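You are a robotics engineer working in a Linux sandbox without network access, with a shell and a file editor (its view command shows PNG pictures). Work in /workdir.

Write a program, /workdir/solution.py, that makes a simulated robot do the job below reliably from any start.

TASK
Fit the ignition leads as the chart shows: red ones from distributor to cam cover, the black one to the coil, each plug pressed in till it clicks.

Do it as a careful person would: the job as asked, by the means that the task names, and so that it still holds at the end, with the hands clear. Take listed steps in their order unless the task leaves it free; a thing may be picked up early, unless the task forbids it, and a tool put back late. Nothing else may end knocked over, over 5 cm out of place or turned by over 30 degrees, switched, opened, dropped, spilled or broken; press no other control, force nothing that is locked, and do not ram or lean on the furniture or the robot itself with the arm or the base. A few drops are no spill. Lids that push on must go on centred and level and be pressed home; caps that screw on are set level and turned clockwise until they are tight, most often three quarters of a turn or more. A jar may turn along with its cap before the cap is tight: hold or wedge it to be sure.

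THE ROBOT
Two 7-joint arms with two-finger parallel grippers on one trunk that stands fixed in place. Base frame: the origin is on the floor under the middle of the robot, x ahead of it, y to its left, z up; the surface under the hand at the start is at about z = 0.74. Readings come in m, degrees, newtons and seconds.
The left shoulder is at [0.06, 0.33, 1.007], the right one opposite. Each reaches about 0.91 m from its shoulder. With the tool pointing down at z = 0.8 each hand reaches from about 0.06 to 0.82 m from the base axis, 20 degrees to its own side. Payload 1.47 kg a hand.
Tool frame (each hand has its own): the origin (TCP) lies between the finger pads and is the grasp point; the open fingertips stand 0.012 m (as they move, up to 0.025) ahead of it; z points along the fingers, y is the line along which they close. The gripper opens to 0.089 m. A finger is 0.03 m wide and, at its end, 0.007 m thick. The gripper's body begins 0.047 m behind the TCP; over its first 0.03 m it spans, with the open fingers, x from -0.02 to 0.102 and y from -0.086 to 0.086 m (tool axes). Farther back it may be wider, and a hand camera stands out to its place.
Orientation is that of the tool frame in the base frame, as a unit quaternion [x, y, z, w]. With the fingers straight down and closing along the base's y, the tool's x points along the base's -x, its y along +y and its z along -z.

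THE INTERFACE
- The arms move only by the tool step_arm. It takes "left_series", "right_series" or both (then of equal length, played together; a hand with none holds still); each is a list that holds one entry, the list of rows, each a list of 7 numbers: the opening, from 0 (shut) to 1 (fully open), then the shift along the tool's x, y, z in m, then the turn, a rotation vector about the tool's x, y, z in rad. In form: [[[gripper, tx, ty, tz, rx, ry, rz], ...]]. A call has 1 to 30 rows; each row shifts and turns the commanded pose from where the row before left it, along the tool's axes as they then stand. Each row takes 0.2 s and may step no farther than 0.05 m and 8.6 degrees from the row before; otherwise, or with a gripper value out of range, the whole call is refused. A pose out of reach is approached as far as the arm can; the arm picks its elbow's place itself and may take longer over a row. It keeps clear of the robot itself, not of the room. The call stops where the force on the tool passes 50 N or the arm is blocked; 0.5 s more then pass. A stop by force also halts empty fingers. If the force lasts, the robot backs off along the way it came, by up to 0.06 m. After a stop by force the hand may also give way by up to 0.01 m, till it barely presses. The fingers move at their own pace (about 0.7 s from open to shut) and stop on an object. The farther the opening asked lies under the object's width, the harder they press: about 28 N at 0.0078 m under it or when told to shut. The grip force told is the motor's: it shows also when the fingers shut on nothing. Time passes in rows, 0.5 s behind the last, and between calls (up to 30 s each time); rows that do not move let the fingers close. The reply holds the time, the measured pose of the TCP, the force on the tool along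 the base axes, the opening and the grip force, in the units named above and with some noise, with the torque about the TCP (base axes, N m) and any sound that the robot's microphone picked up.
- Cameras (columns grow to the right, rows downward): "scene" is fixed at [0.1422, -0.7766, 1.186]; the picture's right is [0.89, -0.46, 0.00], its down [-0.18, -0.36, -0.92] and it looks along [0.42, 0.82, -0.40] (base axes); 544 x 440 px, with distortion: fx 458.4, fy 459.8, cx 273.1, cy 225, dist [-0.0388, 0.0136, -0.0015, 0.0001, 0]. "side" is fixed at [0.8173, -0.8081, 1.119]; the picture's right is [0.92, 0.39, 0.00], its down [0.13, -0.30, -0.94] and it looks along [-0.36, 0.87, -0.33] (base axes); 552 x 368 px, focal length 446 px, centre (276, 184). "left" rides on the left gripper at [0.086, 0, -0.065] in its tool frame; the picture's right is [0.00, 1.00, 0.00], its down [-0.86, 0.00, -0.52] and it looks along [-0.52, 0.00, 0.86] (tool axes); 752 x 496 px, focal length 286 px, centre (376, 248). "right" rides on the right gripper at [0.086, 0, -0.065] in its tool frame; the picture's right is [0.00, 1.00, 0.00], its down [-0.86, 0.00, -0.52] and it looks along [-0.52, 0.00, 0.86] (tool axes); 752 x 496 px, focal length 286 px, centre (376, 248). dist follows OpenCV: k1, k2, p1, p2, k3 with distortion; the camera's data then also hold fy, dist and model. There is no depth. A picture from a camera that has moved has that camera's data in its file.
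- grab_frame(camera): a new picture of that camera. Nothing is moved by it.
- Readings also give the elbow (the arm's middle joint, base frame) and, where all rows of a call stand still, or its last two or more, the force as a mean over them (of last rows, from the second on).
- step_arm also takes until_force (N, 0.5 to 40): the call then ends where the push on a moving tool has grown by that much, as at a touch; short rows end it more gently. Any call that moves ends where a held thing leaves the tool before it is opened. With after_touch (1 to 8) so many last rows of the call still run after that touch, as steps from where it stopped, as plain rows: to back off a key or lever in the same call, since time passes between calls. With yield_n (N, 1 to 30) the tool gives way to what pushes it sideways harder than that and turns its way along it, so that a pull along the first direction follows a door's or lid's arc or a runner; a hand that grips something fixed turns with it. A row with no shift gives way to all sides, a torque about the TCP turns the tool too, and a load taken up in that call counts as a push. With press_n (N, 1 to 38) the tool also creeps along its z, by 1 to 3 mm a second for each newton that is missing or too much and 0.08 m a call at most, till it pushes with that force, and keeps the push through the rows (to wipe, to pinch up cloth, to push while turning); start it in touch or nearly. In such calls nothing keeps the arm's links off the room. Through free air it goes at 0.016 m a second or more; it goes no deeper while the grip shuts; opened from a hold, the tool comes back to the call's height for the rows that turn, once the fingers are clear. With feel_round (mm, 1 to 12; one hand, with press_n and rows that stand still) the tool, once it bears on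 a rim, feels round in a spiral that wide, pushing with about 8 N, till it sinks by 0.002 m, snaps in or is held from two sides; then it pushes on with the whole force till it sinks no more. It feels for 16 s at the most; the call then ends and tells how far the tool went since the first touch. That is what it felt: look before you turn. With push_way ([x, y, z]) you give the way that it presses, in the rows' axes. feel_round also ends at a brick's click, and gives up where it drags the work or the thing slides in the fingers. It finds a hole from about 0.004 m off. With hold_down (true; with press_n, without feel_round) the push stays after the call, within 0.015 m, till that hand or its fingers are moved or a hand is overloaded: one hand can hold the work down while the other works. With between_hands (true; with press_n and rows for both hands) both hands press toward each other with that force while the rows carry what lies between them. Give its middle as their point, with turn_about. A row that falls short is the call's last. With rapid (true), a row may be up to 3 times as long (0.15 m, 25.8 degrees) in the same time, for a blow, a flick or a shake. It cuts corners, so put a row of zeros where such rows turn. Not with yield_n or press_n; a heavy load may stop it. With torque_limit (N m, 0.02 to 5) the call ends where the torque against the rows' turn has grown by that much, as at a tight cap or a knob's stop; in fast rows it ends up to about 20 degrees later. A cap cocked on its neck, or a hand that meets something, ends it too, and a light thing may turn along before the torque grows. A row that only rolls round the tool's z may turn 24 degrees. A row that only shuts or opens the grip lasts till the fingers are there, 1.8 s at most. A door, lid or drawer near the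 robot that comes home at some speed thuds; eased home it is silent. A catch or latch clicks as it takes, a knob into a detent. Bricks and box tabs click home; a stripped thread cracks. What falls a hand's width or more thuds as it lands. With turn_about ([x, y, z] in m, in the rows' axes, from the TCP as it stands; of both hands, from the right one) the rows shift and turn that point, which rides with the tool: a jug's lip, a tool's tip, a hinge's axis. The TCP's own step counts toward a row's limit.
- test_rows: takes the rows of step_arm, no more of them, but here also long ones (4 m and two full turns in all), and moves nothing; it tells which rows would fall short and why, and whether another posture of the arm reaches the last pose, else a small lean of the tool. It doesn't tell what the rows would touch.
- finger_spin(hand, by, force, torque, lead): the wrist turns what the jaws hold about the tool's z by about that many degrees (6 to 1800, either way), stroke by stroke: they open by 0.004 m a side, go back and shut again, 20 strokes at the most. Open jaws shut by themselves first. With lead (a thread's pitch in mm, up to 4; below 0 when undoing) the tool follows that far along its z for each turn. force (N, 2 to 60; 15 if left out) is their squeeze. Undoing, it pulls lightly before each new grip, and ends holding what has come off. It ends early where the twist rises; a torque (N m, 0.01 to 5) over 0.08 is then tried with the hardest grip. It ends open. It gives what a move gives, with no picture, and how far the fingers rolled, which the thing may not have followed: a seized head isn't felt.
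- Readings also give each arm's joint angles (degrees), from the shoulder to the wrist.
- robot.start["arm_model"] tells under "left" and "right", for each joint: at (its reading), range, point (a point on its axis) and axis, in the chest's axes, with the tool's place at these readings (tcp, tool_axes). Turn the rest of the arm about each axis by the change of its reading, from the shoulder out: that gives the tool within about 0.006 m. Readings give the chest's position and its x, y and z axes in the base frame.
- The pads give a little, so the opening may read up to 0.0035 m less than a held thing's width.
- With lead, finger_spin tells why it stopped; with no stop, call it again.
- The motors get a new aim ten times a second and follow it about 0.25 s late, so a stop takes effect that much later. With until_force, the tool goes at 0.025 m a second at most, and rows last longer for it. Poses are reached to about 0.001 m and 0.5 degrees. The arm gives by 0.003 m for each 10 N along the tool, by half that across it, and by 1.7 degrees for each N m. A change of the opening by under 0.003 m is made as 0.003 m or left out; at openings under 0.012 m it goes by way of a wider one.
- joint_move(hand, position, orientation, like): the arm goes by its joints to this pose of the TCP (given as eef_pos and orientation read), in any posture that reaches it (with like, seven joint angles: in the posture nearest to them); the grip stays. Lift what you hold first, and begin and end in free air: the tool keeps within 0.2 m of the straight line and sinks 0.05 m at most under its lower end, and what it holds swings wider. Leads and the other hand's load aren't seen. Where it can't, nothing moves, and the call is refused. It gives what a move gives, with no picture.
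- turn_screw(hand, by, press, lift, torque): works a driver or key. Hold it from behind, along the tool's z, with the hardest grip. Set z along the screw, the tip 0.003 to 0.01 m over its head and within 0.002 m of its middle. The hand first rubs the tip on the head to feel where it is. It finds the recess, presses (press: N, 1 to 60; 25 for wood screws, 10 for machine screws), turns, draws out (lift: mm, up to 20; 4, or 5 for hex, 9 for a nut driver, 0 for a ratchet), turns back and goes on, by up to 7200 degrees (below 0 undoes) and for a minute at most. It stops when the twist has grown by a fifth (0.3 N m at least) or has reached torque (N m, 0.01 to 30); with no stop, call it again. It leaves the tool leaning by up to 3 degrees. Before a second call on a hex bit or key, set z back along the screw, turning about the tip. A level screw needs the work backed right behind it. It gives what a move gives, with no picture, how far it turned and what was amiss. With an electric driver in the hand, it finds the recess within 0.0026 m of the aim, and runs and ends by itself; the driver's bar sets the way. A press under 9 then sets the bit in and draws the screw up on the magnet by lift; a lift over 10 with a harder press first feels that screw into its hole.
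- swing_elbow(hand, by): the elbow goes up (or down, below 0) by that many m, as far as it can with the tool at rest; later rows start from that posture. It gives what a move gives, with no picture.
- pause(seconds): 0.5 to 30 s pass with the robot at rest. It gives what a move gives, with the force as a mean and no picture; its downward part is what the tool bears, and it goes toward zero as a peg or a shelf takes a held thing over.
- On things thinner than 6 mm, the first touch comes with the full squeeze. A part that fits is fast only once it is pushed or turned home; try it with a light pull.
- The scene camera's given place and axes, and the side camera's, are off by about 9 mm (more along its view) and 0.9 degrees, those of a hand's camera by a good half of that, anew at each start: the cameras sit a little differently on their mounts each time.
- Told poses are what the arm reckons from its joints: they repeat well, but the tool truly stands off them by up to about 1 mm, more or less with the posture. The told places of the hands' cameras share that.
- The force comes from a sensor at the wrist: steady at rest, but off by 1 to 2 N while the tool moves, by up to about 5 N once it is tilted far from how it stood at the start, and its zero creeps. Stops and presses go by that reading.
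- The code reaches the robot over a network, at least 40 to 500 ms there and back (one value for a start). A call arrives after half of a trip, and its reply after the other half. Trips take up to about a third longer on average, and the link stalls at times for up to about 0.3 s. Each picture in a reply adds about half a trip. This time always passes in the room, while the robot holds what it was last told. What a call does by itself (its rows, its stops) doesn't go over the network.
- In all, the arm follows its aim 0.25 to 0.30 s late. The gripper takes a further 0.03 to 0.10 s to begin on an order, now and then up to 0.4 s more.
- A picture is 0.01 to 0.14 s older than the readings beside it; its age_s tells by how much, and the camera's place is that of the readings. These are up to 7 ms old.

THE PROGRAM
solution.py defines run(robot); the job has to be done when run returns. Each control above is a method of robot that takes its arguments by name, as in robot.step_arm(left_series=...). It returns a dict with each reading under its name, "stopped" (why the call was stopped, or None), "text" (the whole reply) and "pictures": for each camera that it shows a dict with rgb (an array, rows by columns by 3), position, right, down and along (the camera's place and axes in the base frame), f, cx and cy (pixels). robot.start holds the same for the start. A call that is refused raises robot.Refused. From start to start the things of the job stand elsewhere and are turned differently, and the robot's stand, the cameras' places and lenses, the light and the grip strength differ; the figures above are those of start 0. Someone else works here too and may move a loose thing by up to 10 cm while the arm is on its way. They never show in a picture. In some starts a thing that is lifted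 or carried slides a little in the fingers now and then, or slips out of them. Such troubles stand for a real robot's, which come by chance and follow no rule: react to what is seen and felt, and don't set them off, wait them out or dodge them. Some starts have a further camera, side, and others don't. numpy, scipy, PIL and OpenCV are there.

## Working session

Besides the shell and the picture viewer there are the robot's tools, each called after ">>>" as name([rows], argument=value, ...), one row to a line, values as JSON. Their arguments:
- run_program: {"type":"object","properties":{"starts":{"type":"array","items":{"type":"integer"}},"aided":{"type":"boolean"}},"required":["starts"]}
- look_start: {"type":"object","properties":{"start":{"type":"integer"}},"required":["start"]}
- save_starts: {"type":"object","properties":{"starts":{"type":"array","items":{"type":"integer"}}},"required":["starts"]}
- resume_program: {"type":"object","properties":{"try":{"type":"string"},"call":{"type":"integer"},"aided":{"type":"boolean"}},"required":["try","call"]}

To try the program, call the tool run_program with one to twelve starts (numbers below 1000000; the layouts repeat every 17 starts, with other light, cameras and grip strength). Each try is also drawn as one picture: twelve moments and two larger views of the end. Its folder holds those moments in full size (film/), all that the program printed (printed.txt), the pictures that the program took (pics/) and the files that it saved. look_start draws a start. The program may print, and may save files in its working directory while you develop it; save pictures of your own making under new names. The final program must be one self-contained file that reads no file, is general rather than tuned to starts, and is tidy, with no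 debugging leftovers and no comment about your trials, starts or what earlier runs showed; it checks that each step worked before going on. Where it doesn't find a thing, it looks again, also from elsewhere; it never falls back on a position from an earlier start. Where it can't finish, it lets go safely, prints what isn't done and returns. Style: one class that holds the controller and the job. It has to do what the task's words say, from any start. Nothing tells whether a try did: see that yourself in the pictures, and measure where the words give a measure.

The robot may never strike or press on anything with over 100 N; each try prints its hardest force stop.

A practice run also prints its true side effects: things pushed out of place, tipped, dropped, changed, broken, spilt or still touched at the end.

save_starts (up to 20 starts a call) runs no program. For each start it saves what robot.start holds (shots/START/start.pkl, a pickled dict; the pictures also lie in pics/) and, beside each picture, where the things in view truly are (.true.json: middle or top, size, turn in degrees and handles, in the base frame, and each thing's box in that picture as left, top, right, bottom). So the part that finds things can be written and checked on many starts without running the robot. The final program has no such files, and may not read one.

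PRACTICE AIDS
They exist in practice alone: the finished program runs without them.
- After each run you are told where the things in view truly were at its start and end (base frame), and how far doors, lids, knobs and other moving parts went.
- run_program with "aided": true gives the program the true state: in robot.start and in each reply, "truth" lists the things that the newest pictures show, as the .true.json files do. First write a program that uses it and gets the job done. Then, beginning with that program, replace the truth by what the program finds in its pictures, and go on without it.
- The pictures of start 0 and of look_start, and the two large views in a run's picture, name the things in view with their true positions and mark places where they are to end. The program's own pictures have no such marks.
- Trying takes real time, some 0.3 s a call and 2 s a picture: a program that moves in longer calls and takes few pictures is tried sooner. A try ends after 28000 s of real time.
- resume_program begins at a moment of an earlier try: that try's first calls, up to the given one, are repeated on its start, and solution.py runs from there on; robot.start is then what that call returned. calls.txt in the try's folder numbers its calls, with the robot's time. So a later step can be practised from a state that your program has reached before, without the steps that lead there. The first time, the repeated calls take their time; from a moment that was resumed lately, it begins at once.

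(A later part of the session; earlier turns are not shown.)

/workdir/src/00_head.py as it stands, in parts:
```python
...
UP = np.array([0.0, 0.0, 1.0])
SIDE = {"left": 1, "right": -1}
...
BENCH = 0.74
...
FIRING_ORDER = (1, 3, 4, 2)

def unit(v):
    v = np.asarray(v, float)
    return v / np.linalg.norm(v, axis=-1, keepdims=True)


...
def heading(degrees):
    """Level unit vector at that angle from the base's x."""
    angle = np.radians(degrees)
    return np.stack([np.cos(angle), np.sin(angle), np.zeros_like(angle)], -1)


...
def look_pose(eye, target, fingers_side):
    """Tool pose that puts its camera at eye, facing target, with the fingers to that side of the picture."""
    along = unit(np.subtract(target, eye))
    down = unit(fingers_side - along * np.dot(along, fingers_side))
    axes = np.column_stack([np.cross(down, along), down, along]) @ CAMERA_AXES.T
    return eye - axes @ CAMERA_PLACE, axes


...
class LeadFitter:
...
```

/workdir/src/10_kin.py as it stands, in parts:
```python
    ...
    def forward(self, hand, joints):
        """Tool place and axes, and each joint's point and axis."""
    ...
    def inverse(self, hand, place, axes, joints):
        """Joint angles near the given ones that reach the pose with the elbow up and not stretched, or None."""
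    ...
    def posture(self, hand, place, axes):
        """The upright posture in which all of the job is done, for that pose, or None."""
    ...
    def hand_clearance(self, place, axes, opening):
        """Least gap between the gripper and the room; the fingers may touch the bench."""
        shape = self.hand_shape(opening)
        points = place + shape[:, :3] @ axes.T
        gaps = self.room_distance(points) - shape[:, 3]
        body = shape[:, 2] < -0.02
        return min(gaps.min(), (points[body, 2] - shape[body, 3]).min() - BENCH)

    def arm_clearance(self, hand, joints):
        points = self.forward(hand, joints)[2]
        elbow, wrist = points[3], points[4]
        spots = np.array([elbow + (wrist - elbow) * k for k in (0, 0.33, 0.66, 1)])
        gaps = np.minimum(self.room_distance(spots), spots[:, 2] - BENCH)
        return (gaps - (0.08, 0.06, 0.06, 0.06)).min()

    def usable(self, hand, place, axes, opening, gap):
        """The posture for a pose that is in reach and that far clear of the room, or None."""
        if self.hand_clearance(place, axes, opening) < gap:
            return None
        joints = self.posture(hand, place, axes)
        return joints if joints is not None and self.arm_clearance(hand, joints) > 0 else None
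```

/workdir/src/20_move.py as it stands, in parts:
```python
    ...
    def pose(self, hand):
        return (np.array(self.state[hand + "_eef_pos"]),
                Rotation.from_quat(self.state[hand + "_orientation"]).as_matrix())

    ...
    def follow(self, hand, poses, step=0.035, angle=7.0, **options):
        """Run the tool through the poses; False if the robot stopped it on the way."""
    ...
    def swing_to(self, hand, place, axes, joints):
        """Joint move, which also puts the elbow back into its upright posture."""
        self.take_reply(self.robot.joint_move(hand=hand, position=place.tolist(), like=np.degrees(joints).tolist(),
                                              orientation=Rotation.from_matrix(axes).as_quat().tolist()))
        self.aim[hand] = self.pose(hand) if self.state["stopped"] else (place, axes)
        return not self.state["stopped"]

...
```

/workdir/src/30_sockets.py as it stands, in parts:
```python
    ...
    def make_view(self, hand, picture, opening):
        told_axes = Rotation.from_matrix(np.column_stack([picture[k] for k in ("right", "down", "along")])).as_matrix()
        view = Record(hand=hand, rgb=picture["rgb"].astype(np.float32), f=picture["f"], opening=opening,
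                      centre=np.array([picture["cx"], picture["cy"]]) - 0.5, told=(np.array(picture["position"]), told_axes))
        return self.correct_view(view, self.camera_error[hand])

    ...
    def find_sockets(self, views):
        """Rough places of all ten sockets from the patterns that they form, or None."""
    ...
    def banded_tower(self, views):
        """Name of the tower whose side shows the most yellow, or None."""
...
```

```bash
cd /workdir; cat >> src/20_move.py <<'E'
    def joint_clearance(self, hand, start, end):
        """Least gap to the room while the arm goes by its joints from one posture to another."""
        least = 1.0
        for share in np.linspace(0, 1, 14):
            joints = start + (end - start) * share
            place, axes = self.forward(hand, joints)[:2]
            least = min(least, self.hand_clearance(place, axes, self.opening[hand]), place[2] - BENCH - 0.04,
                        self.arm_clearance(hand, joints) + 0.02)
        return least

    def travel(self, hand, place, axes):
        """Take the empty hand to a pose: up, across by the joints, and down. False if that didn't work."""
        best, (here, tool) = None, self.aim[hand]
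        for level in (0.0, 0.87, 0.92, 0.97, 1.03, 1.1, 1.18):
            over_here, over_there = (np.r_[p[:2], max(p[2], level)] for p in (here, place))
            start, end = self.inverse(hand, over_here, tool, self.joints(hand)), self.posture(hand, over_there, axes)
            if level == 0:
                start = self.joints(hand)
            if start is None or end is None:
                continue
            gap = min(self.joint_clearance(hand, start, end), 0.03)
            if best is None or gap > best[0] + 0.003:
                best = gap, over_here, over_there, end
            if gap == 0.03:
                break
        if best is None:
            return False
        _, over_here, over_there, end = best
        if over_here[2] > here[2] and not self.follow(hand, [(over_here, tool)]):
            return False
        try:
            arrived = self.swing_to(hand, over_there, axes, end)
        except self.robot.Refused:
            return False
        return arrived and (over_there[2] == place[2] or self.follow(hand, [(place, axes)]))

    def look(self, hand, eye, target, fingers_side):
        """Picture from there, or None if the hand can't get there."""
        place, axes = look_pose(np.asarray(eye, float), target, np.asarray(fingers_side, float))
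        if self.usable(hand, place, axes, self.opening[hand], 0.015) is None or not self.travel(hand, place, axes):
            return None
        return self.picture(hand)

    def look_down(self, hand, x, y, height=0.32):
        """Picture straight down on the bench; the hand stays nearer the robot where it has to."""
        for back in (0.0, 0.05, 0.1, 0.15):
            view = self.look(hand, (x - back, y, BENCH + height), (x - back / 3, y, BENCH), (-1, 0, 0))
            if view is not None:
                return view
        return None

E
cat > src/35_survey.py <<'E'
    def survey(self):
        """Find the sockets, calibrate both hand cameras on them and number the towers."""
        views = [self.make_view(hand, self.state["pictures"][hand], self.opening[hand]) for hand in SIDE]
        for hand in SIDE:
            self.look_down(hand, 0.4, 0.32 if hand == "left" else -0.45, 0.38)
        sockets = self.find_sockets(views)
        for x, off in itertools.product((0.38, 0.3, 0.46), (0.0, 0.06)):
            if sockets is not None:
                break
            more = [self.look_down("left", x, 0.24 + off, 0.34), self.look_down("right", x, -0.12 - off, 0.34)]
            views += [view for view in more if view is not None]
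            sockets = self.find_sockets(views)
        if sockets is None:
            raise GiveUp("the sockets were not found")
        self.sockets = sockets
        for hand, middle in (("left", (sockets["S2"] + sockets["S3"]) / 2), ("right", sockets["C"] - (0, 0.04, 0))):
            ways = [(-SIDE[hand] * 90, 0.11, 0.19), (SIDE[hand] * 80, 0.11, 0.19), (0, 0.13, 0.11), (0, 0.05, 0.21)]
            close = [self.look(hand, middle + heading(angle) * out + UP * up, middle, -heading(angle)) for angle, out, up in ways]
            close = [view for view in close if view is not None]
            self.calibrate(hand, close + [view for view in views if view.hand == hand])
            self.sockets.update({name: place for name, place in self.sockets_by[hand].items()
                                 if (name[0] == "S") == (hand == "left")})
            views += close
            self.rest(hand)
        self.number_towers(views)

    def number_towers(self, views):
        first = self.banded_tower(views)
        for angle in (-60, 60, -120, 0):
            if first is not None:
                break
            view = self.look("right", self.sockets["C"] + heading(angle) * 0.13 + UP * 0.12, self.sockets["C"], -heading(angle))
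            first = self.banded_tower([view]) if view is not None else None
        if first is None:
            raise GiveUp("the tower with the yellow band was not found")
        order = np.roll(FIRING_ORDER, -FIRING_ORDER.index(int(first[1])))
        for sockets in (self.sockets, *self.sockets_by.values()):
            sockets.update({f"T{new}": sockets[f"T{old}"] for new, old in zip(FIRING_ORDER, order)})

    def rest(self, hand):
        """Put the hand out of the other's way, and return what it sees of the lane from there."""
        return self.look_down(hand, self.sockets["C"][0] + 0.14, 0.3 if hand == "left" else -0.45)

E
python3 - <<'E'
import re
p='/workdir/src/00_head.py'; s=open(p).read()
s=s.replace('''def unit(v):''','''class GiveUp(Exception):
    """The job can't be taken any further."""


def unit(v):''')
open(p,'w').write(s)
E
cat > dev/wrap.py <<'E'


# ======================= development only =======================
import pickle, time, os, sys, traceback
np.set_printoptions(precision=4, suppress=True, linewidth=220)
class Proxy:
    def __init__(s, r, F):
        s.r = r; s.F = F; s.start = r.start; s.Refused = r.Refused; s.n = 0
    def __getattr__(s, k):
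        f = getattr(s.r, k)
        def g(**a):
            s.n += 1
            try:
                out = f(**a)
            except s.r.Refused as e:
                print('   REFUSED', k, e); raise
            if 'truth' in out: s.F.truth = out['truth']
            if k != 'grab_frame':
                extra = [l for l in out['text'].split('\n') if not l.startswith(('left', 'right', 'chest', 'time'))]
                if out['stopped'] or extra: print(f'   [{s.n} t={out["time"]}] {k}', out['stopped'], extra)
            return out
        return g
class Dev(LeadFitter):
    def __init__(s, robot):
        s.truth = robot.start.get('truth'); s.npic = 0; s.tag = ''
        LeadFitter.__init__(s, Proxy(robot, s))
    def log(s, *a): print(f'[{s.robot.n} t={s.state["time"]:.0f}]', *a)
    def picture(s, hand):
        v = LeadFitter.picture(s, hand); s.npic += 1
        d = dict(vars(v)); d['rgb'] = v.rgb.astype(np.uint8); d['truth'] = s.truth; d['tag'] = s.tag
        d['pose'] = s.pose(hand); d['caller'] = [f.name for f in traceback.extract_stack()[-6:-1]]
        pickle.dump(d, open(f'view_{s.npic:03d}.pkl', 'wb'))
        cv2.imwrite(f'view_{s.npic:03d}.png', d['rgb'][..., ::-1])
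        v.number = s.npic
        return v
    def shot(s, cam, name):
        cv2.imwrite(f'{name}_{cam}.png', s.robot.grab_frame(camera=cam)['pictures'][cam]['rgb'][..., ::-1])
    def calibrate(s, hand, views):
        t = time.time(); seen, misses = LeadFitter.calibrate(s, hand, views)
        s.log('calib', hand, len(views), s.camera_error[hand] * 1000, seen, 'rms', np.sqrt(np.mean(misses ** 2)).round(2), 'max', np.abs(misses).max().round(2), 'cpu', round(time.time() - t, 1))
        return seen, misses
    def travel(s, hand, place, axes):
        ok = LeadFitter.travel(s, hand, place, axes)
        if not ok or VERBOSE: s.log('travel', hand, place, ok, np.degrees(s.joints(hand)).round(0), ((s.pose(hand)[0] - place) * 1000).round(1))
        return ok
    def save(s, name):
        d = {k: v for k, v in vars(s).items() if k not in ('robot', 'state')}; d['calls'] = s.robot.n
        pickle.dump(d, open(f'ckpt_{name}.pkl', 'wb')); s.log('CHECKPOINT', name, 'calls', s.robot.n)
    def load(s, path):
        d = pickle.load(open(path, 'rb')); s.robot.n = d.pop('calls'); vars(s).update(d)
VERBOSE = True
E
cat > dev/m_survey.py <<'E'
def run(robot):
    F = Dev(robot)
    F.survey()
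    for h in SIDE: print(h, {k: ((v - F.sockets['C']) * 1000).round(1) for k, v in F.sockets_by[h].items()})
    print('C', F.sockets['C'])
    F.save('survey')
    x = F.sockets['C'][0]
    F.tag = 'lane'
    F.look_down('right', x + 0.14, -0.22)
    F.rest('right')
    F.look_down('left', x + 0.14, 0.2)
E
cat > build.sh <<'E'
#!/bin/bash
# usage: build.sh [dev main file]; without one, the final program
cd /workdir
if [ -n "$1" ]; then cat $(ls src/[0-8]*.py) dev/wrap.py "$@" > solution.py; else cat src/*.py > solution.py; fi
python3 -m py_compile solution.py && wc -l solution.py
E
chmod +x build.sh; ./build.sh dev/m_survey.py
cat > dev/t4.py <<'E'
import glob,pickle,time,json
exec(''.join(open(f).read() for f in sorted(glob.glob('src/[0-3]*.py'))))
np.set_printoptions(precision=3,suppress=True,linewidth=200)
rows=pickle.load(open('dev/rows.pkl','rb'))
for s in (0,6,10,14):
    st=pickle.load(open(f'shots/{s}/start.pkl','rb')); F=LeadFitter(Record(start=st)); F.sockets=so=rows[s]
    for hand in SIDE:
        print(s,hand,(F.forward(hand,F.joints(hand))[0]-F.pose(hand)[0])*1000)
    for hand, middle in (("left", (so["S2"] + so["S3"]) / 2), ("right", so["C"] - (0, 0.04, 0))):
        for angle,out,up in [(-SIDE[hand] * 90, 0.11, 0.19), (SIDE[hand] * 80, 0.11, 0.19), (0, 0.13, 0.11), (0, 0.05, 0.21)]:
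            p,R=look_pose(middle + heading(angle) * out + UP * up, middle, -heading(angle)); t=time.time()
            j=F.posture(hand,p,R); print(hand,angle,p,None if j is None else (np.degrees(j).round(),round(F.arm_clearance(hand,j),3)),round(F.hand_clearance(p,R,.089),3),round(time.time()-t,3))
        x=so['C'][0]+.14;y=0.3 if hand == "left" else -0.45
        p,R=look_pose(np.array((x,y,1.06)),(x,y,.74),np.array((-1.,0,0))); j=F.posture(hand,p,R); print(' rest',p,None if j is None else (np.degrees(j).round(),round(F.arm_clearance(hand,j),3)),round(F.hand_clearance(p,R,.089),3))
E
python3 dev/t4.py
```

```text
648 solution.py
0 left [ 0.042 -0.427  0.372]
0 right [ 0.236 -0.267  0.265]
left -90 [0.422 0.147 0.964] (array([ 26., -12.,   0., 131.,   1.,  61., -64.]), np.float64(0.082)) 0.114 0.005
left 80 [0.426 0.197 0.964] (array([ 20., -15.,  -0., 133.,  -1.,  62., 101.]), np.float64(0.078)) 0.112 0.001
left 0 [0.449 0.172 0.916] (array([ 19.,   8.,   0., 115.,   6.,  76.,  16.]), np.float64(0.116)) 0.062 0.001
left 0 [0.409 0.172 0.962] (array([ 28., -28.,  -0., 149., -12.,  43.,  35.]), np.float64(0.045)) 0.106 0.001
 rest [0.521 0.3   0.96 ] (array([  4., -17.,   0., 149.,  -6.,  17.,   9.]), np.float64(0.085)) 0.059
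right 90 [ 0.422 -0.118  0.964] (array([ 30., -10.,   0., 128.,   1.,  61., -60.]), np.float64(0.312)) 0.11 0.001
right -80 [ 0.426 -0.167  0.964] (array([ 24., -13.,  -0., 131.,  -1.,  62., 105.]), np.float64(0.318)) 0.113 0.001
right 0 [ 0.449 -0.143  0.916] (array([ 22.,  10.,   0., 112.,   7.,  76.,  19.]), np.float64(0.275)) 0.061 0.001
right 0 [ 0.409 -0.143  0.962] (array([ 32., -24.,  -0., 146., -13.,  44.,  41.]), np.float64(0.303)) 0.106 0.001
 rest [ 0.521 -0.45   0.96 ] (array([-15., -14.,  -0., 145.,  22.,  21., -34.]), np.float64(0.284)) 0.194
6 left [ 0.006  0.02  -0.166]
6 right [ 0.037 -0.314 -0.129]
left -90 [0.477 0.141 0.964] (array([ 24.,  -2.,   0., 120.,   1.,  62., -66.]), np.float64(0.098)) 0.114 0.002
left 80 [0.481 0.191 0.964] (array([ 19.,  -5.,  -0., 122.,  -1.,  62.,  99.]), np.float64(0.09)) 0.112 0.001
left 0 [0.504 0.166 0.916] (array([ 17.,  18.,   0., 101.,   6.,  79.,  16.]), np.float64(0.123)) 0.062 0.001
left 0 [0.464 0.166 0.962] (array([ 25., -16.,  -0., 140., -11.,  41.,  32.]), np.float64(0.067)) 0.106 0.001
 rest [0.576 0.3   0.96 ] (array([  3.,  -7.,   0., 139.,  -6.,  17.,   8.]), np.float64(0.082)) 0.053
right 90 [ 0.476 -0.122  0.964] (array([ 26.,  -1.,   0., 119.,   1.,  62., -64.]), np.float64(0.313)) 0.11 0.001
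right -80 [ 0.48  -0.172  0.964] (array([ 21.,  -3.,  -0., 121.,  -1.,  62., 101.]), np.float64(0.318)) 0.113 0.001
right 0 [ 0.504 -0.147  0.916] (array([ 19.,  19.,   0., 100.,   6.,  79.,  17.]), np.float64(0.275)) 0.061 0.001
right 0 [ 0.464 -0.147  0.962] (array([ 27., -15.,  -0., 139., -12.,  41.,  35.]), np.float64(0.303)) 0.106 0.002
 rest [ 0.576 -0.45   0.96 ] (array([-14.,  -4.,   0., 135.,  20.,  20., -31.]), np.float64(0.286)) 0.195
10 left [ 0.424 -0.139  0.456]
10 right [-0.169 -0.094 -0.029]
left -90 [0.321 0.243 0.964] (array([ 18., -40.,   0., 152.,   1.,  68., -73.]), np.float64(0.141)) 0.114 0.002
left 80 [0.325 0.293 0.964] (array([  9., -42.,  -0., 153.,  -1.,  69.,  89.]), np.float64(0.163)) 0.112 0.002
left 0 [0.348 0.268 0.916] (array([ 10., -15.,   0., 140.,   3.,  74.,   8.]), np.float64(0.182)) 0.062 0.002
left 0 [0.308 0.268 0.962] (array([ 18., -64.,  -0., 168.,  -6.,  59.,  21.]), np.float64(0.11)) 0.106 0.002
 rest [0.423 0.3   0.96 ] (array([  5., -42.,   0., 166.,  -6.,  25.,  10.]), np.float64(0.172)) 0.119
right 90 [ 0.323 -0.026  0.964] (array([ 49., -13.,   0., 132.,   1.,  61., -41.]), np.float64(0.313)) 0.11 0.001
right -80 [ 0.327 -0.076  0.964] (array([ 44., -19.,  -0., 136.,  -1.,  63., 124.]), np.float64(0.314)) 0.113 0.001
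right 0 [ 0.35  -0.051  0.916] (array([ 37.,   2.,   0., 122.,  12.,  71.,  32.]), np.float64(0.275)) 0.061 0.001
right 0 [ 0.31  -0.051  0.962] (array([ 55., -26.,  -0., 146., -19.,  51.,  66.]), np.float64(0.305)) 0.106 0.001
 rest [ 0.423 -0.45   0.96 ] (array([-21., -35.,  -0., 161.,  24.,  27., -40.]), np.float64(0.335)) 0.238
14 left [-0.139 -0.446  0.395]
14 right [-0.237 -0.216  0.279]
left -90 [0.322 0.149 0.964] (array([ 34., -30.,   0., 146.,   1.,  64., -56.]), np.float64(0.032)) 0.114 0.002
left 80 [0.326 0.198 0.964] (array([ 27., -34.,  -0., 148.,  -1.,  66., 107.]), np.float64(0.034)) 0.112 0.002
left 0 [0.35  0.174 0.916] (array([ 23., -10.,   0., 134.,   8.,  73.,  20.]), np.float64(0.091)) 0.062 0.001
left 0 [0.31  0.174 0.962] (array([ 39., -49.,  -0., 161., -14.,  55.,  46.]), np.float64(-0.028)) 0.106 0.002
 rest [0.414 0.3   0.96 ] (array([  6., -44.,   0., 167.,  -6.,  26.,  11.]), np.float64(0.073)) 0.062
right 90 [ 0.314 -0.116  0.964] (array([ 40., -27.,   0., 144.,   1.,  63., -51.]), np.float64(0.313)) 0.11 0.001
right -80 [ 0.318 -0.166  0.964] (array([ 33., -32.,  -0., 147.,  -1.,  66., 113.]), np.float64(0.317)) 0.113 0.001
right 0 [ 0.342 -0.141  0.916] (array([ 28.,  -8.,   0., 133.,   9.,  72.,  24.]), np.float64(0.275)) 0.061 0.001
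right 0 [ 0.302 -0.141  0.962] (array([ 46., -44.,  -0., 158., -16.,  54.,  54.]), np.float64(0.306)) 0.106 0.002
 rest [ 0.414 -0.45   0.96 ] (array([-22., -37.,  -0., 162.,  24.,  28., -40.]), np.float64(0.287)) 0.195
```

>>> run_program(starts=[0,1,2,3,5,6,8,9,10,13,14,16], aided=true)

```text
start 0: the program ran to its end; ended at 51 s after 30 calls; force stops 0; side effects: none; picture: runs/010_start0/film.png
truly, at the start (base frame, m): red ignition lead middle [0.649, -0.08, 0.755]; red plug middle [0.743, 0.207, 0.749], turned 164.0 degrees; red plug middle [0.575, -0.374, 0.748], turned -12.0 degrees; red ignition lead middle [0.547, 0.122, 0.744]; red plug middle [0.521, 0.424, 0.748], turned -2.0 degrees; red plug middle [0.572, -0.18, 0.748], turned 2.0 degrees; red ignition lead middle [0.532, 0.038, 0.744]; red plug middle [0.5, 0.339, 0.748], turned -141.0 degrees; red plug middle [0.562, -0.263, 0.748], turned -2.0 degrees; red ignition lead middle [0.634, 0.027, 0.744]; red plug middle [0.641, 0.329, 0.748], turned 175.0 degrees; red plug middle [0.632, -0.277, 0.748], turned 0.0 degrees; black ignition lead middle [0.705, -0.1, 0.744]; black plug middle [0.688, 0.072, 0.748], turned -174.0 degrees; black plug middle [0.724, -0.272, 0.748], turned 4.0 degrees
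truly, at the end (base frame, m): red ignition lead middle [0.649, -0.08, 0.755]; red plug middle [0.743, 0.207, 0.749], turned 164.0 degrees; red plug middle [0.575, -0.374, 0.748], turned -12.0 degrees; red ignition lead middle [0.547, 0.122, 0.744]; red plug middle [0.521, 0.424, 0.748], turned -2.0 degrees; red plug middle [0.572, -0.18, 0.748], turned 2.0 degrees; red ignition lead middle [0.532, 0.038, 0.744]; red plug middle [0.5, 0.339, 0.748], turned -141.0 degrees; red plug middle [0.562, -0.263, 0.748], turned -2.0 degrees; red ignition lead middle [0.634, 0.027, 0.744]; red plug middle [0.641, 0.329, 0.748], turned 175.0 degrees; red plug middle [0.632, -0.277, 0.748], turned 0.0 degrees; black ignition lead middle [0.705, -0.1, 0.744]; black plug middle [0.688, 0.072, 0.748], turned -174.0 degrees; black plug middle [0.724, -0.272, 0.748], turned 4.0 degrees
 0.9636] True [ 26. -12.   0. 130.   1.  61. -64.] [-0.2 -0.6 -0. ]
[7 t=16] travel left [0.426  0.1968 0.9636] True [ 18. -15.   2. 133.  -0.  62. 100.] [ 0.4  0.1 -0. ]
[9 t=19] travel left [0.4493 0.1721 0.9161] True [ 19.   8.  -0. 114.   6.  76.  16.] [ 0.3 -0.1  0.3]
[11 t=21] travel left [0.4093 0.1721 0.962 ] True [ 28. -28.   0. 149. -12.  43.  36.] [-0.7 -0.  -0.3]
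[12 t=21] calib left 5 [-5.1827  3.422   2.4028 -4.5754  4.4248  3.3619] {'C': 0, 'coil': 0, 'S1': 5, 'S2': 5, 'S3': 5, 'S4': 5, 'T1': 0, 'T3': 2, 'T4': 2, 'T2': 0} rms 0.06 max 0.2 cpu 1.5
[13 t=24] travel left [0.5214 0.3    0.96  ] True [  4. -17.  -0. 149.  -6.  18.   9.] [0.3 0.  0.1]
[15 t=28] travel right [ 0.4216 -0.1176  0.9636] True [ 29. -10.   1. 128.   1.  61. -61.] [-0.  -0.1  0.4]
[17 t=33] travel right [ 0.426  -0.1674  0.9636] True [ 20. -13.   4. 131.   0.  62. 104.] [ 0.5 -0.   0.1]
[19 t=36] travel right [ 0.4493 -0.1427  0.9161] True [ 20.  10.   3. 112.   7.  76.  20.] [0.4 0.4 0.1]
[21 t=39] travel right [ 0.4093 -0.1427  0.962 ] True [ 31. -24.   1. 146. -13.  44.  40.] [-0.  -0.3  0.5]
[22 t=39] calib right 5 [ 0.2405 -3.7616  7.3874  0.9818 -0.2726 -1.1951] {'C': 5, 'coil': 5, 'S1': 0, 'S2': 0, 'S3': 1, 'S4': 3, 'T1': 5, 'T3': 5, 'T4': 5, 'T2': 5} rms 0.03 max 0.08 cpu 3.0
[23 t=43] travel right [ 0.5192 -0.45    0.96  ] True [-16. -14.   1. 145.  23.  21. -35.] [ 0.4 -0.4  0.1]
left {'C': array([2.2, 2. , 0. ]), 'coil': array([   1.7, -142.5,    0. ]), 'S1': array([  8.4, 393.8,  -0.1]), 'S2': array([  8.4, 313.8,   0. ]), 'S3': array([  8.5, 233.7,   0. ]), 'S4': array([  8.5, 153.7,   0. ]), 'T1': array([-21.5,  19.7,   0. ]), 'T3': array([22.5, 19.9,  0. ]), 'T4': array([ 24.7, -20.6,   0. ]), 'T2': array([-20.5, -20.5,   0. ])}
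right {'C': array([0., 0., 0.]), 'coil': array([  -0.2, -140. ,    0.1]), 'S1': array([  8.4, 393.8,   0. ]), 'S2': array([  8.4, 313.8,   0. ]), 'S3': array([  8.2, 234.6,   0. ]), 'S4': array([  8.2, 154.8,  -0. ]), 'T1': array([-21.9,  22. ,   0. ]), 'T3': array([22. , 21.9, -0. ]), 'T4': array([ 21.9, -22. ,  -0. ]), 'T2': array([-22. , -21.9,   0.1])}
C [ 0.4194 -0.1047  0.84  ]
[24 t=43] CHECKPOINT survey calls 24
[25 t=46] travel right [ 0.5192 -0.22    0.96  ] True [ 13. -15.   2. 146. -20.  20.  31.] [-0.2  0.2  0.6]
[27 t=49] travel right [ 0.5192 -0.45    0.96  ] True [-16. -14.   0. 145.  23.  21. -35.] [0.3 0.1 0.1]
[29 t=51] travel left [0.5192 0.2    0.96  ] True [ 17. -14.   0. 144. -24.  21.  37.] [ 0.4 -0.2  0.1]

start 1: the program crashed; ended at 39 s after 25 calls; force stops 0; side effects: none; picture: runs/010_start1/film.png
truly, at the start (base frame, m): red ignition lead middle [0.471, -0.025, 0.748]; red plug middle [0.469, 0.277, 0.748], turned 1.0 degrees; red plug middle [0.483, -0.328, 0.748], turned -175.0 degrees; red ignition lead middle [0.472, 0.099, 0.748]; red plug middle [0.528, 0.395, 0.748], turned 166.0 degrees; red plug middle [0.436, -0.202, 0.748], turned -10.0 degrees; red ignition lead middle [0.547, -0.045, 0.744]; red plug middle [0.562, 0.258, 0.748], turned -158.0 degrees; red plug middle [0.532, -0.348, 0.748], turned -10.0 degrees; red ignition lead middle [0.654, 0.032, 0.745]; red plug middle [0.653, 0.334, 0.748], turned 0.0 degrees; red plug middle [0.644, -0.272, 0.748], turned 176.0 degrees; black ignition lead middle [0.616, -0.05, 0.744]; black plug middle [0.628, 0.123, 0.748], turned -166.0 degrees; black plug middle [0.606, -0.222, 0.748], turned -159.0 degrees; ignition chart middle [0.747,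 -0.017, 0.904], turned -93.0 degrees
truly, at the end (base frame, m): red ignition lead middle [0.471, -0.025, 0.748]; red plug middle [0.469, 0.277, 0.748], turned 1.0 degrees; red plug middle [0.483, -0.328, 0.748], turned -175.0 degrees; red ignition lead middle [0.472, 0.099, 0.748]; red plug middle [0.528, 0.395, 0.748], turned 166.0 degrees; red plug middle [0.436, -0.202, 0.748], turned -10.0 degrees; red ignition lead middle [0.547, -0.045, 0.744]; red plug middle [0.562, 0.258, 0.748], turned -158.0 degrees; red plug middle [0.532, -0.348, 0.748], turned -10.0 degrees; red ignition lead middle [0.654, 0.032, 0.745]; red plug middle [0.653, 0.334, 0.748], turned 0.0 degrees; red plug middle [0.644, -0.272, 0.748], turned 176.0 degrees; black ignition lead middle [0.616, -0.05, 0.744]; black plug middle [0.628, 0.123, 0.748], turned -166.0 degrees; black plug middle [0.606, -0.222, 0.748], turned -159.0 degrees; ignition chart middle [0.747, -0.017, 0.904], turned -93.0 degrees
[1 t=4] travel left [0.3598 0.32   1.02  ] True [  3. -65.   0. 166.  -2.  48.   4.] [ 0.3 -0.3 -0.5]
[3 t=8] travel right [ 0.3598 -0.45    1.02  ] True [-31. -55.   0. 160.  21.  49. -40.] [-0.3  0.2 -0.2]
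[5 t=10] travel left [0.3398 0.24   0.98  ] True [ 26. -64.  -0. 171. -18.  47.  35.] [-0.1 -0.1  0. ]
[7 t=14] travel right [ 0.3398 -0.12    0.98  ] True [ 50. -40.  -2. 158. -34.  46.  69.] [-0.4  0.9 -0.5]
[9 t=17] travel right [ 0.3398 -0.18    0.98  ] True [ 39. -53.  -1. 165. -27.  46.  53.] [-0.2 -0.7  0.3]
   REFUSED joint_move it found no way there; nothing moved
[11 t=17] travel left [0.1396 0.24   0.9727] False [ 26. -64.  -0. 171. -18.  47.  35.] [200.1  -0.1   7.4]
[12 t=21] travel right [ 0.2598 -0.12    0.98  ] True [ 64. -53.   2. 162. -31.  60.  78.] [-0.2  0.4 -0.3]
   REFUSED joint_move it found no way there; nothing moved
[14 t=21] travel left [0.1798 0.3    0.9741] False [ 26. -64.  -0. 171. -18.  47.  35.] [159.9 -60.1   6. ]
   REFUSED joint_move it found no way there; nothing moved
[15 t=21] travel left [0.1396 0.3    0.9727] False [ 26. -64.  -0. 171. -18.  47.  35.] [200.1 -60.1   7.4]
[16 t=25] travel right [ 0.2598 -0.18    0.98  ] True [ 60. -70.  -1. 169. -29.  67.  68.] [-0.1  0.  -0.3]
[18 t=30] travel left [0.4198 0.24   0.98  ] True [ 17. -40.  -0. 161. -17.  31.  29.] [ 0.3 -0.2  0. ]
[20 t=32] travel right [ 0.4198 -0.12    0.98  ] True [ 37. -26.  -1. 149. -32.  36.  59.] [0.2 0.4 0.1]
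[22 t=37] travel left [0.4198 0.3    0.98  ] True [  6. -44.   0. 164.  -6.  30.  10.] [0.1 0.  0.2]
[24 t=39] travel right [ 0.4198 -0.18    0.98  ] True [ 26. -34.   0. 156. -25.  32.  45.] [ 0.4 -0.4 -0.1]
Traceback (most recent call last):
  File "solution.py", line 640, in run
    F.survey()
    ~~~~~~~~^^
  File "solution.py", line 557, in survey
    raise GiveUp("the sockets were not found")
<run_path>.GiveUp: the sockets were not found

start 2: the program ran to its end; ended at 59 s after 30 calls; force stops 0; side effects: none; picture: runs/010_start2/film.png
truly, at the start (base frame, m): red ignition lead middle [0.634, -0.002, 0.749]; red plug middle [0.78, 0.258, 0.753], turned -104.0 degrees; red plug middle [0.575, -0.29, 0.748], turned -174.0 degrees; red ignition lead middle [0.55, 0.134, 0.744]; red plug middle [0.555, 0.436, 0.748], turned -173.0 degrees; red plug middle [0.521, -0.167, 0.748], turned 177.0 degrees; red ignition lead middle [0.738, -0.084, 0.749]; red plug middle [0.735, 0.215, 0.749], turned 6.0 degrees; red plug middle [0.809, -0.375, 0.749], turned -142.0 degrees; red ignition lead middle [0.694, 0.142, 0.744]; red plug middle [0.711, 0.442, 0.748], turned -174.0 degrees; red plug middle [0.663, -0.157, 0.748], turned -179.0 degrees; black ignition lead middle [0.76, -0.033, 0.745]; black plug middle [0.725, 0.136, 0.748], turned -168.0 degrees; black plug middle [0.799, -0.202, 0.748], turned 10.0 degrees
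truly, at the end (base frame, m): red ignition lead middle [0.634, -0.002, 0.749]; red plug middle [0.78, 0.258, 0.753], turned -104.0 degrees; red plug middle [0.575, -0.29, 0.748], turned -174.0 degrees; red ignition lead middle [0.55, 0.134, 0.744]; red plug middle [0.555, 0.436, 0.748], turned -173.0 degrees; red plug middle [0.521, -0.167, 0.748], turned 177.0 degrees; red ignition lead middle [0.738, -0.084, 0.749]; red plug middle [0.735, 0.215, 0.749], turned 6.0 degrees; red plug middle [0.809, -0.375, 0.749], turned -142.0 degrees; red ignition lead middle [0.694, 0.142, 0.744]; red plug middle [0.711, 0.442, 0.748], turned -174.0 degrees; red plug middle [0.663, -0.157, 0.748], turned -179.0 degrees; black ignition lead middle [0.76, -0.033, 0.745]; black plug middle [0.725, 0.136, 0.748], turned -168.0 degrees; black plug middle [0.799, -0.202, 0.748], turned 10.0 degrees; ignition chart middle [0.899, 0.104, 0.904], turned -78.0 degrees
0.1986 0.9636] True [ 18.  -7.  -0. 125.   1.  61. -73.] [-0.3  0.3 -0.5]
[7 t=19] travel left [0.4773 0.2484 0.9636] True [ 11.  -8.   1. 126.  -1.  62.  92.] [-0.1  0.5  0.3]
[9 t=22] travel left [0.5006 0.2237 0.9161] True [  9.  14.   3. 106.   3.  78.  11.] [-0.  -0.4 -0.6]
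[11 t=25] travel left [0.4607 0.2237 0.962 ] True [ 16. -22.   1. 145.  -7.  40.  22.] [-0.4 -0.2 -0.5]
[12 t=25] calib left 5 [-1.8503  2.6782  0.6659 -3.3818 -6.1165  7.6141] {'C': 0, 'coil': 0, 'S1': 4, 'S2': 5, 'S3': 5, 'S4': 4, 'T1': 2, 'T3': 2, 'T4': 0, 'T2': 0} rms 0.04 max 0.07 cpu 1.7
[13 t=28] travel left [0.568 0.3   0.96 ] True [  4.  -8.  -1. 140.  -6.  17.   8.] [-0.1  0.4 -0.3]
[15 t=32] travel right [ 0.4682 -0.066   0.9636] True [ 28.   3.   4. 114.   1.  63. -58.] [ 0.4 -1.5  0.2]
[17 t=38] travel right [ 0.4726 -0.1158  0.9636] True [ 26.  -0.   2. 118.  -1.  63. 108.] [ 0.2 -0.2 -0.3]
[19 t=42] travel right [ 0.4959 -0.0911  0.9161] True [24. 22.  1. 96.  7. 80. 23.] [ 0.6 -0.1 -0.1]
[21 t=45] travel right [ 0.4559 -0.0911  0.962 ] True [ 31. -11.   3. 134. -14.  42.  44.] [-0.1  0.1  0.1]
[22 t=45] calib right 5 [ 1.5169 -3.356   1.4835  9.4198 -6.2777 -7.8868] {'C': 4, 'coil': 4, 'S1': 0, 'S2': 0, 'S3': 1, 'S4': 2, 'T1': 4, 'T3': 4, 'T4': 4, 'T2': 4} rms 0.03 max 0.08 cpu 1.5
[23 t=50] travel right [ 0.5705 -0.45    0.96  ] True [-10.  -5.  -4. 136.  20.  20. -31.] [-0.5 -0.6 -0.3]
left {'C': array([-2.5,  3.7,  0. ]), 'coil': array([  10., -128.,    0.]), 'S1': array([  7.1, 395.1,   0. ]), 'S2': array([  7.1, 314.6,  -0. ]), 'S3': array([  7.3, 234.1,   0. ]), 'S4': array([  7.4, 153.6,   0. ]), 'T1': array([-22.6,  19.2,   0. ]), 'T3': array([21.6, 19.2,  0. ]), 'T4': array([ 19.6, -18.3,   0. ]), 'T2': array([-24., -19.,   0.])}
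right {'C': array([0., 0., 0.]), 'coil': array([   0.4, -141. ,    0.1]), 'S1': array([  7.1, 395.1,   0. ]), 'S2': array([  7.1, 314.6,   0. ]), 'S3': array([  7.4, 235.9,   0. ]), 'S4': array([  7.6, 155.7,   0. ]), 'T1': array([-22.1,  22. ,   0. ]), 'T3': array([22. , 22.1,  0. ]), 'T4': array([ 22.1, -22. ,   0. ]), 'T2': array([-22. , -22.1,   0. ])}
C [ 0.4708 -0.0548  0.84  ]
[24 t=50] CHECKPOINT survey calls 24
[25 t=53] travel right [ 0.5705 -0.22    0.96  ] True [ 10.  -5.   3. 136. -19.  20.  29.] [0.3 0.6 0.2]
[27 t=56] travel right [ 0.5705 -0.45    0.96  ] True [-12.  -5.  -2. 136.  20.  20. -31.] [-0.5 -0.2 -0.2]
[29 t=58] travel left [0.5705 0.2    0.96  ] True [  5.  -4.  10. 135. -20.  21.  33.] [ 0.4 -0.3  0.2]

start 3: the program ran to its end; ended at 50 s after 30 calls; force stops 0; side effects: none; picture: runs/010_start3/film.png
truly, at the start (base frame, m): red ignition lead middle [0.517, -0.016, 0.747]; red plug middle [0.63, 0.254, 0.759], turned 38.0 degrees; red plug middle [0.517, -0.311, 0.748], turned -166.0 degrees; red ignition lead middle [0.641, -0.048, 0.748]; red plug middle [0.657, 0.254, 0.749], turned -14.0 degrees; red plug middle [0.602, -0.348, 0.748], turned 173.0 degrees; red ignition lead middle [0.529, 0.109, 0.744]; red plug middle [0.536, 0.411, 0.748], turned -7.0 degrees; red plug middle [0.501, -0.191, 0.748], turned -13.0 degrees; red ignition lead middle [0.636, -0.012, 0.744]; red plug middle [0.631, 0.29, 0.748], turned 176.0 degrees; red plug middle [0.67, -0.313, 0.748], turned 7.0 degrees; black ignition lead middle [0.684, -0.013, 0.744]; black plug middle [0.679, 0.16, 0.748], turned -19.0 degrees; black plug middle [0.708, -0.184, 0.748], turned -158.0 degrees
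truly, at the end (base frame, m): red ignition lead middle [0.517, -0.016, 0.747]; red plug middle [0.63, 0.254, 0.759], turned 38.0 degrees; red plug middle [0.517, -0.311, 0.748], turned -166.0 degrees; red ignition lead middle [0.641, -0.048, 0.748]; red plug middle [0.657, 0.254, 0.749], turned -14.0 degrees; red plug middle [0.602, -0.348, 0.748], turned 173.0 degrees; red ignition lead middle [0.529, 0.109, 0.744]; red plug middle [0.536, 0.411, 0.748], turned -7.0 degrees; red plug middle [0.501, -0.191, 0.748], turned -13.0 degrees; red ignition lead middle [0.636, -0.012, 0.744]; red plug middle [0.631, 0.29, 0.748], turned 176.0 degrees; red plug middle [0.67, -0.313, 0.748], turned 7.0 degrees; black ignition lead middle [0.684, -0.013, 0.744]; black plug middle [0.679, 0.16, 0.748], turned -19.0 degrees; black plug middle [0.708, -0.184, 0.748], turned -158.0 degrees; ignition chart middle [0.803, -0.039, 0.904], turned -85.0 degrees
.429  0.1441 0.9636] True [ 26. -11.   1. 129.   1.  61. -64.] [-0.2 -0.4 -0.3]
[7 t=15] travel left [0.4333 0.1938 0.9636] True [ 19. -13.   1. 132.  -0.  62. 101.] [-0.1  0.2  0.3]
[9 t=18] travel left [0.4566 0.1691 0.9161] True [ 19.   9.  -0. 113.   6.  76.  16.] [-0.5  0.5 -0.3]
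[11 t=20] travel left [0.4167 0.1691 0.962 ] True [ 28. -26.   0. 148. -12.  43.  35.] [-0.3 -0.2 -0.1]
[12 t=20] calib left 5 [-0.9103  0.5416 -3.3353  1.8992  5.6322  1.4056] {'C': 1, 'coil': 0, 'S1': 5, 'S2': 5, 'S3': 5, 'S4': 5, 'T1': 0, 'T3': 2, 'T4': 2, 'T2': 0} rms 0.03 max 0.1 cpu 1.6
[13 t=23] travel left [0.5213 0.3    0.96  ] True [  3. -17.   0. 149.  -6.  18.   9.] [ 0.2 -0.2 -0.3]
[15 t=26] travel right [ 0.4215 -0.1178  0.9636] True [ 28. -10.   2. 128.   1.  61. -61.] [ 0.3 -0.7 -0.1]
[17 t=31] travel right [ 0.4258 -0.1675  0.9636] True [ 23. -13.   1. 131.  -1.  62. 104.] [-0.  -1.2  0.2]
[19 t=34] travel right [ 0.4492 -0.1429  0.9161] True [ 23.  10.  -1. 112.   7.  76.  19.] [ 0.5 -0.3  0.3]
[21 t=37] travel right [ 0.4092 -0.1429  0.962 ] True [ 31. -24.   1. 146. -13.  44.  40.] [ 0.3  0.7 -0.1]
[22 t=37] calib right 5 [ 0.212  -3.0045  3.554  -0.0663 -4.1702  6.5324] {'C': 5, 'coil': 5, 'S1': 0, 'S2': 0, 'S3': 0, 'S4': 3, 'T1': 5, 'T3': 5, 'T4': 5, 'T2': 5} rms 0.04 max 0.16 cpu 1.9
[23 t=41] travel right [ 0.52 -0.45  0.96] True [-16. -14.   0. 145.  23.  21. -35.] [ 0.2 -0.5 -0.3]
left {'C': array([ 0.2,  2. , -0.1]), 'coil': array([   2.4, -139.8,   -0.1]), 'S1': array([  7.8, 395.3,  -0.1]), 'S2': array([  7.9, 315.6,  -0.1]), 'S3': array([  7.9, 236. ,  -0.1]), 'S4': array([  8. , 156.3,  -0.1]), 'T1': array([-21.7,  23.7,  -0.1]), 'T3': array([22. , 23.8, -0.1]), 'T4': array([ 23.8, -19.7,  -0.1]), 'T2': array([-20.8, -20. ,  -0.1])}
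right {'C': array([0., 0., 0.]), 'coil': array([   0.1, -140. ,   -0. ]), 'S1': array([  7.8, 395.3,   0. ]), 'S2': array([  7.9, 315.6,   0. ]), 'S3': array([  7.9, 236. ,   0. ]), 'S4': array([  7.9, 155.1,   0. ]), 'T1': array([-22. ,  21.9,   0. ]), 'T3': array([21.9, 21.9,  0.1]), 'T4': array([ 22. , -21.9,   0. ]), 'T2': array([-21.9, -21.9,   0. ])}
C [ 0.4202 -0.1052  0.8401]
[24 t=41] CHECKPOINT survey calls 24
[25 t=45] travel right [ 0.52 -0.22  0.96] True [ 13. -15.   2. 146. -20.  20.  31.] [-0.5 -0.3  0. ]
[27 t=47] travel right [ 0.52 -0.45  0.96] True [-15. -14.  -0. 145.  22.  21. -35.] [ 0.  -0.4  0.1]
[29 t=49] travel left [0.52 0.2  0.96] True [ 16. -14.   0. 144. -24.  21.  38.] [-0.1 -0.3 -0.4]

start 5: the program ran to its end; ended at 46 s after 30 calls; force stops 0; side effects: none; picture: runs/010_start5/film.png
truly, at the start (base frame, m): red ignition lead middle [0.563, 0.075, 0.744]; red plug middle [0.556, 0.378, 0.748], turned -2.0 degrees; red plug middle [0.57, -0.228, 0.748], turned -1.0 degrees; red ignition lead middle [0.657, -0.069, 0.748]; red plug middle [0.698, 0.229, 0.748], turned 171.0 degrees; red plug middle [0.61, -0.368, 0.748], turned 175.0 degrees; red ignition lead middle [0.671, -0.036, 0.744]; red plug middle [0.628, 0.263, 0.748], turned 0.0 degrees; red plug middle [0.727, -0.334, 0.748], turned 6.0 degrees; red ignition lead middle [0.686, 0.115, 0.747]; red plug middle [0.684, 0.414, 0.748], turned 11.0 degrees; red plug middle [0.656, -0.185, 0.748], turned -175.0 degrees; black ignition lead middle [0.739, -0.072, 0.744]; black plug middle [0.714, 0.099, 0.748], turned -146.0 degrees; black plug middle [0.765, -0.243, 0.748], turned -156.0 degrees
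truly, at the end (base frame, m): red ignition lead middle [0.563, 0.075, 0.744]; red plug middle [0.556, 0.378, 0.748], turned -2.0 degrees; red plug middle [0.57, -0.228, 0.748], turned -1.0 degrees; red ignition lead middle [0.657, -0.069, 0.748]; red plug middle [0.698, 0.229, 0.748], turned 171.0 degrees; red plug middle [0.61, -0.368, 0.748], turned 175.0 degrees; red ignition lead middle [0.671, -0.036, 0.744]; red plug middle [0.628, 0.263, 0.748], turned 0.0 degrees; red plug middle [0.727, -0.334, 0.748], turned 6.0 degrees; red ignition lead middle [0.686, 0.115, 0.747]; red plug middle [0.684, 0.414, 0.748], turned 11.0 degrees; red plug middle [0.656, -0.185, 0.748], turned -175.0 degrees; black ignition lead middle [0.739, -0.072, 0.744]; black plug middle [0.714, 0.099, 0.748], turned -146.0 degrees; black plug middle [0.765, -0.243, 0.748], turned -156.0 degrees; ignition chart middle [0.857, 0.102, 0.904], turned -84.0 degrees
] True [ 24.  -2.   0. 121.   1.  62. -66.] [ 0.1 -0.6 -0.2]
[7 t=15] travel left [0.4795 0.1929 0.9636] True [ 15.  -5.   4. 123.  -1.  62.  99.] [ 0.  -0.2  0.1]
[9 t=17] travel left [0.5028 0.1682 0.9161] True [ 17.  18.   1. 102.   6.  79.  15.] [ 0.3 -0.2 -0.2]
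[11 t=19] travel left [0.4628 0.1682 0.962 ] True [ 24. -17.   0. 140. -11.  41.  32.] [0.  0.6 0.1]
[12 t=19] calib left 5 [-0.9807  2.9038 14.228   1.7793  1.0408 -1.4501] {'C': 0, 'coil': 0, 'S1': 5, 'S2': 5, 'S3': 5, 'S4': 5, 'T1': 0, 'T3': 0, 'T4': 0, 'T2': 0} rms 0.04 max 0.11 cpu 3.5
[13 t=22] travel left [0.5709 0.3    0.96  ] True [  4.  -7.  -1. 139.  -5.  18.   8.] [ 0.3 -0.1  0.1]
[15 t=25] travel right [ 0.4712 -0.1169  0.9636] True [ 24.  -1.   3. 119.   1.  62. -64.] [-0.2 -0.8 -0.2]
[17 t=30] travel right [ 0.4755 -0.1666  0.9636] True [ 17.  -4.   5. 122.  -0.  62. 102.] [-0.1  0.   0.3]
[19 t=33] travel right [ 0.4988 -0.1419  0.9161] True [ 18.  18.   3. 100.   6.  79.  18.] [-0.2 -0.6 -0. ]
[21 t=34] travel right [ 0.4589 -0.1419  0.962 ] True [ 28. -15.   0. 139. -12.  42.  36.] [ 0.2 -0.6 -0.3]
[22 t=34] calib right 5 [-3.8189 -0.6752 -1.6058  7.0267 -0.2103  9.1136] {'C': 5, 'coil': 5, 'S1': 0, 'S2': 0, 'S3': 1, 'S4': 2, 'T1': 5, 'T3': 5, 'T4': 5, 'T2': 5} rms 0.04 max 0.15 cpu 1.8
[23 t=39] travel right [ 0.5688 -0.45    0.96  ] True [-13.  -5.  -1. 136.  20.  20. -31.] [-0.1  1.  -0.3]
left {'C': array([2.2, 3.4, 0.1]), 'coil': array([   4.7, -136.4,    0.1]), 'S1': array([  9.9, 395.2,   0. ]), 'S2': array([  9.9, 314.9,   0. ]), 'S3': array([  9.9, 234.5,   0.1]), 'S4': array([  9.9, 154.3,   0.1]), 'T1': array([-19.9,  24.9,   0.1]), 'T3': array([23.9, 25.6,  0.1]), 'T4': array([ 24.8, -18.3,   0.1]), 'T2': array([-19.2, -18.7,   0.1])}
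right {'C': array([0., 0., 0.]), 'coil': array([   0.8, -139.9,    0.1]), 'S1': array([  9.9, 395.2,   0. ]), 'S2': array([  9.9, 314.9,   0. ]), 'S3': array([  6.8, 234. ,   0. ]), 'S4': array([  7.2, 154.4,   0. ]), 'T1': array([-22. ,  21.8,   0. ]), 'T3': array([21.8, 22. ,  0. ]), 'T4': array([ 22. , -21.8,   0. ]), 'T2': array([-21.8, -22. ,   0.1])}
C [ 0.469  -0.1053  0.84  ]
[24 t=39] CHECKPOINT survey calls 24
[25 t=42] travel right [ 0.5688 -0.22    0.96  ] True [ 10.  -6.   3. 136. -19.  20.  29.] [-0.1 -0.5  0.8]
[27 t=44] travel right [ 0.5688 -0.45    0.96  ] True [ -8.  -5.  -6. 136.  21.  20. -32.] [-0.2 -0.4  0.4]
[29 t=46] travel left [0.5688 0.2    0.96  ] True [  5.  -5.  10. 135. -20.  21.  32.] [ 0.2 -0.7  0.6]

start 6: the program ran to its end; ended at 42 s after 30 calls; force stops 0; side effects: none; picture: runs/010_start6/film.png
truly, at the start (base frame, m): red ignition lead middle [0.54, -0.087, 0.746]; red plug middle [0.561, 0.213, 0.748], turned -177.0 degrees; red plug middle [0.486, -0.384, 0.748], turned -14.0 degrees; red ignition lead middle [0.555, 0.016, 0.749]; red plug middle [0.549, 0.317, 0.748], turned -6.0 degrees; red plug middle [0.546, -0.285, 0.748], turned -6.0 degrees; red ignition lead middle [0.571, 0.134, 0.751]; red plug middle [0.591, 0.435, 0.748], turned -5.0 degrees; red plug middle [0.585, -0.166, 0.749], turned -166.0 degrees; red ignition lead middle [0.783, -0.042, 0.745]; red plug middle [0.814, 0.259, 0.748], turned -7.0 degrees; red plug middle [0.753, -0.344, 0.748], turned 175.0 degrees; black ignition lead middle [0.722, -0.09, 0.744]; black plug middle [0.753, 0.08, 0.748], turned 180.0 degrees; black plug middle [0.691, -0.261, 0.748], turned -165.0 degrees
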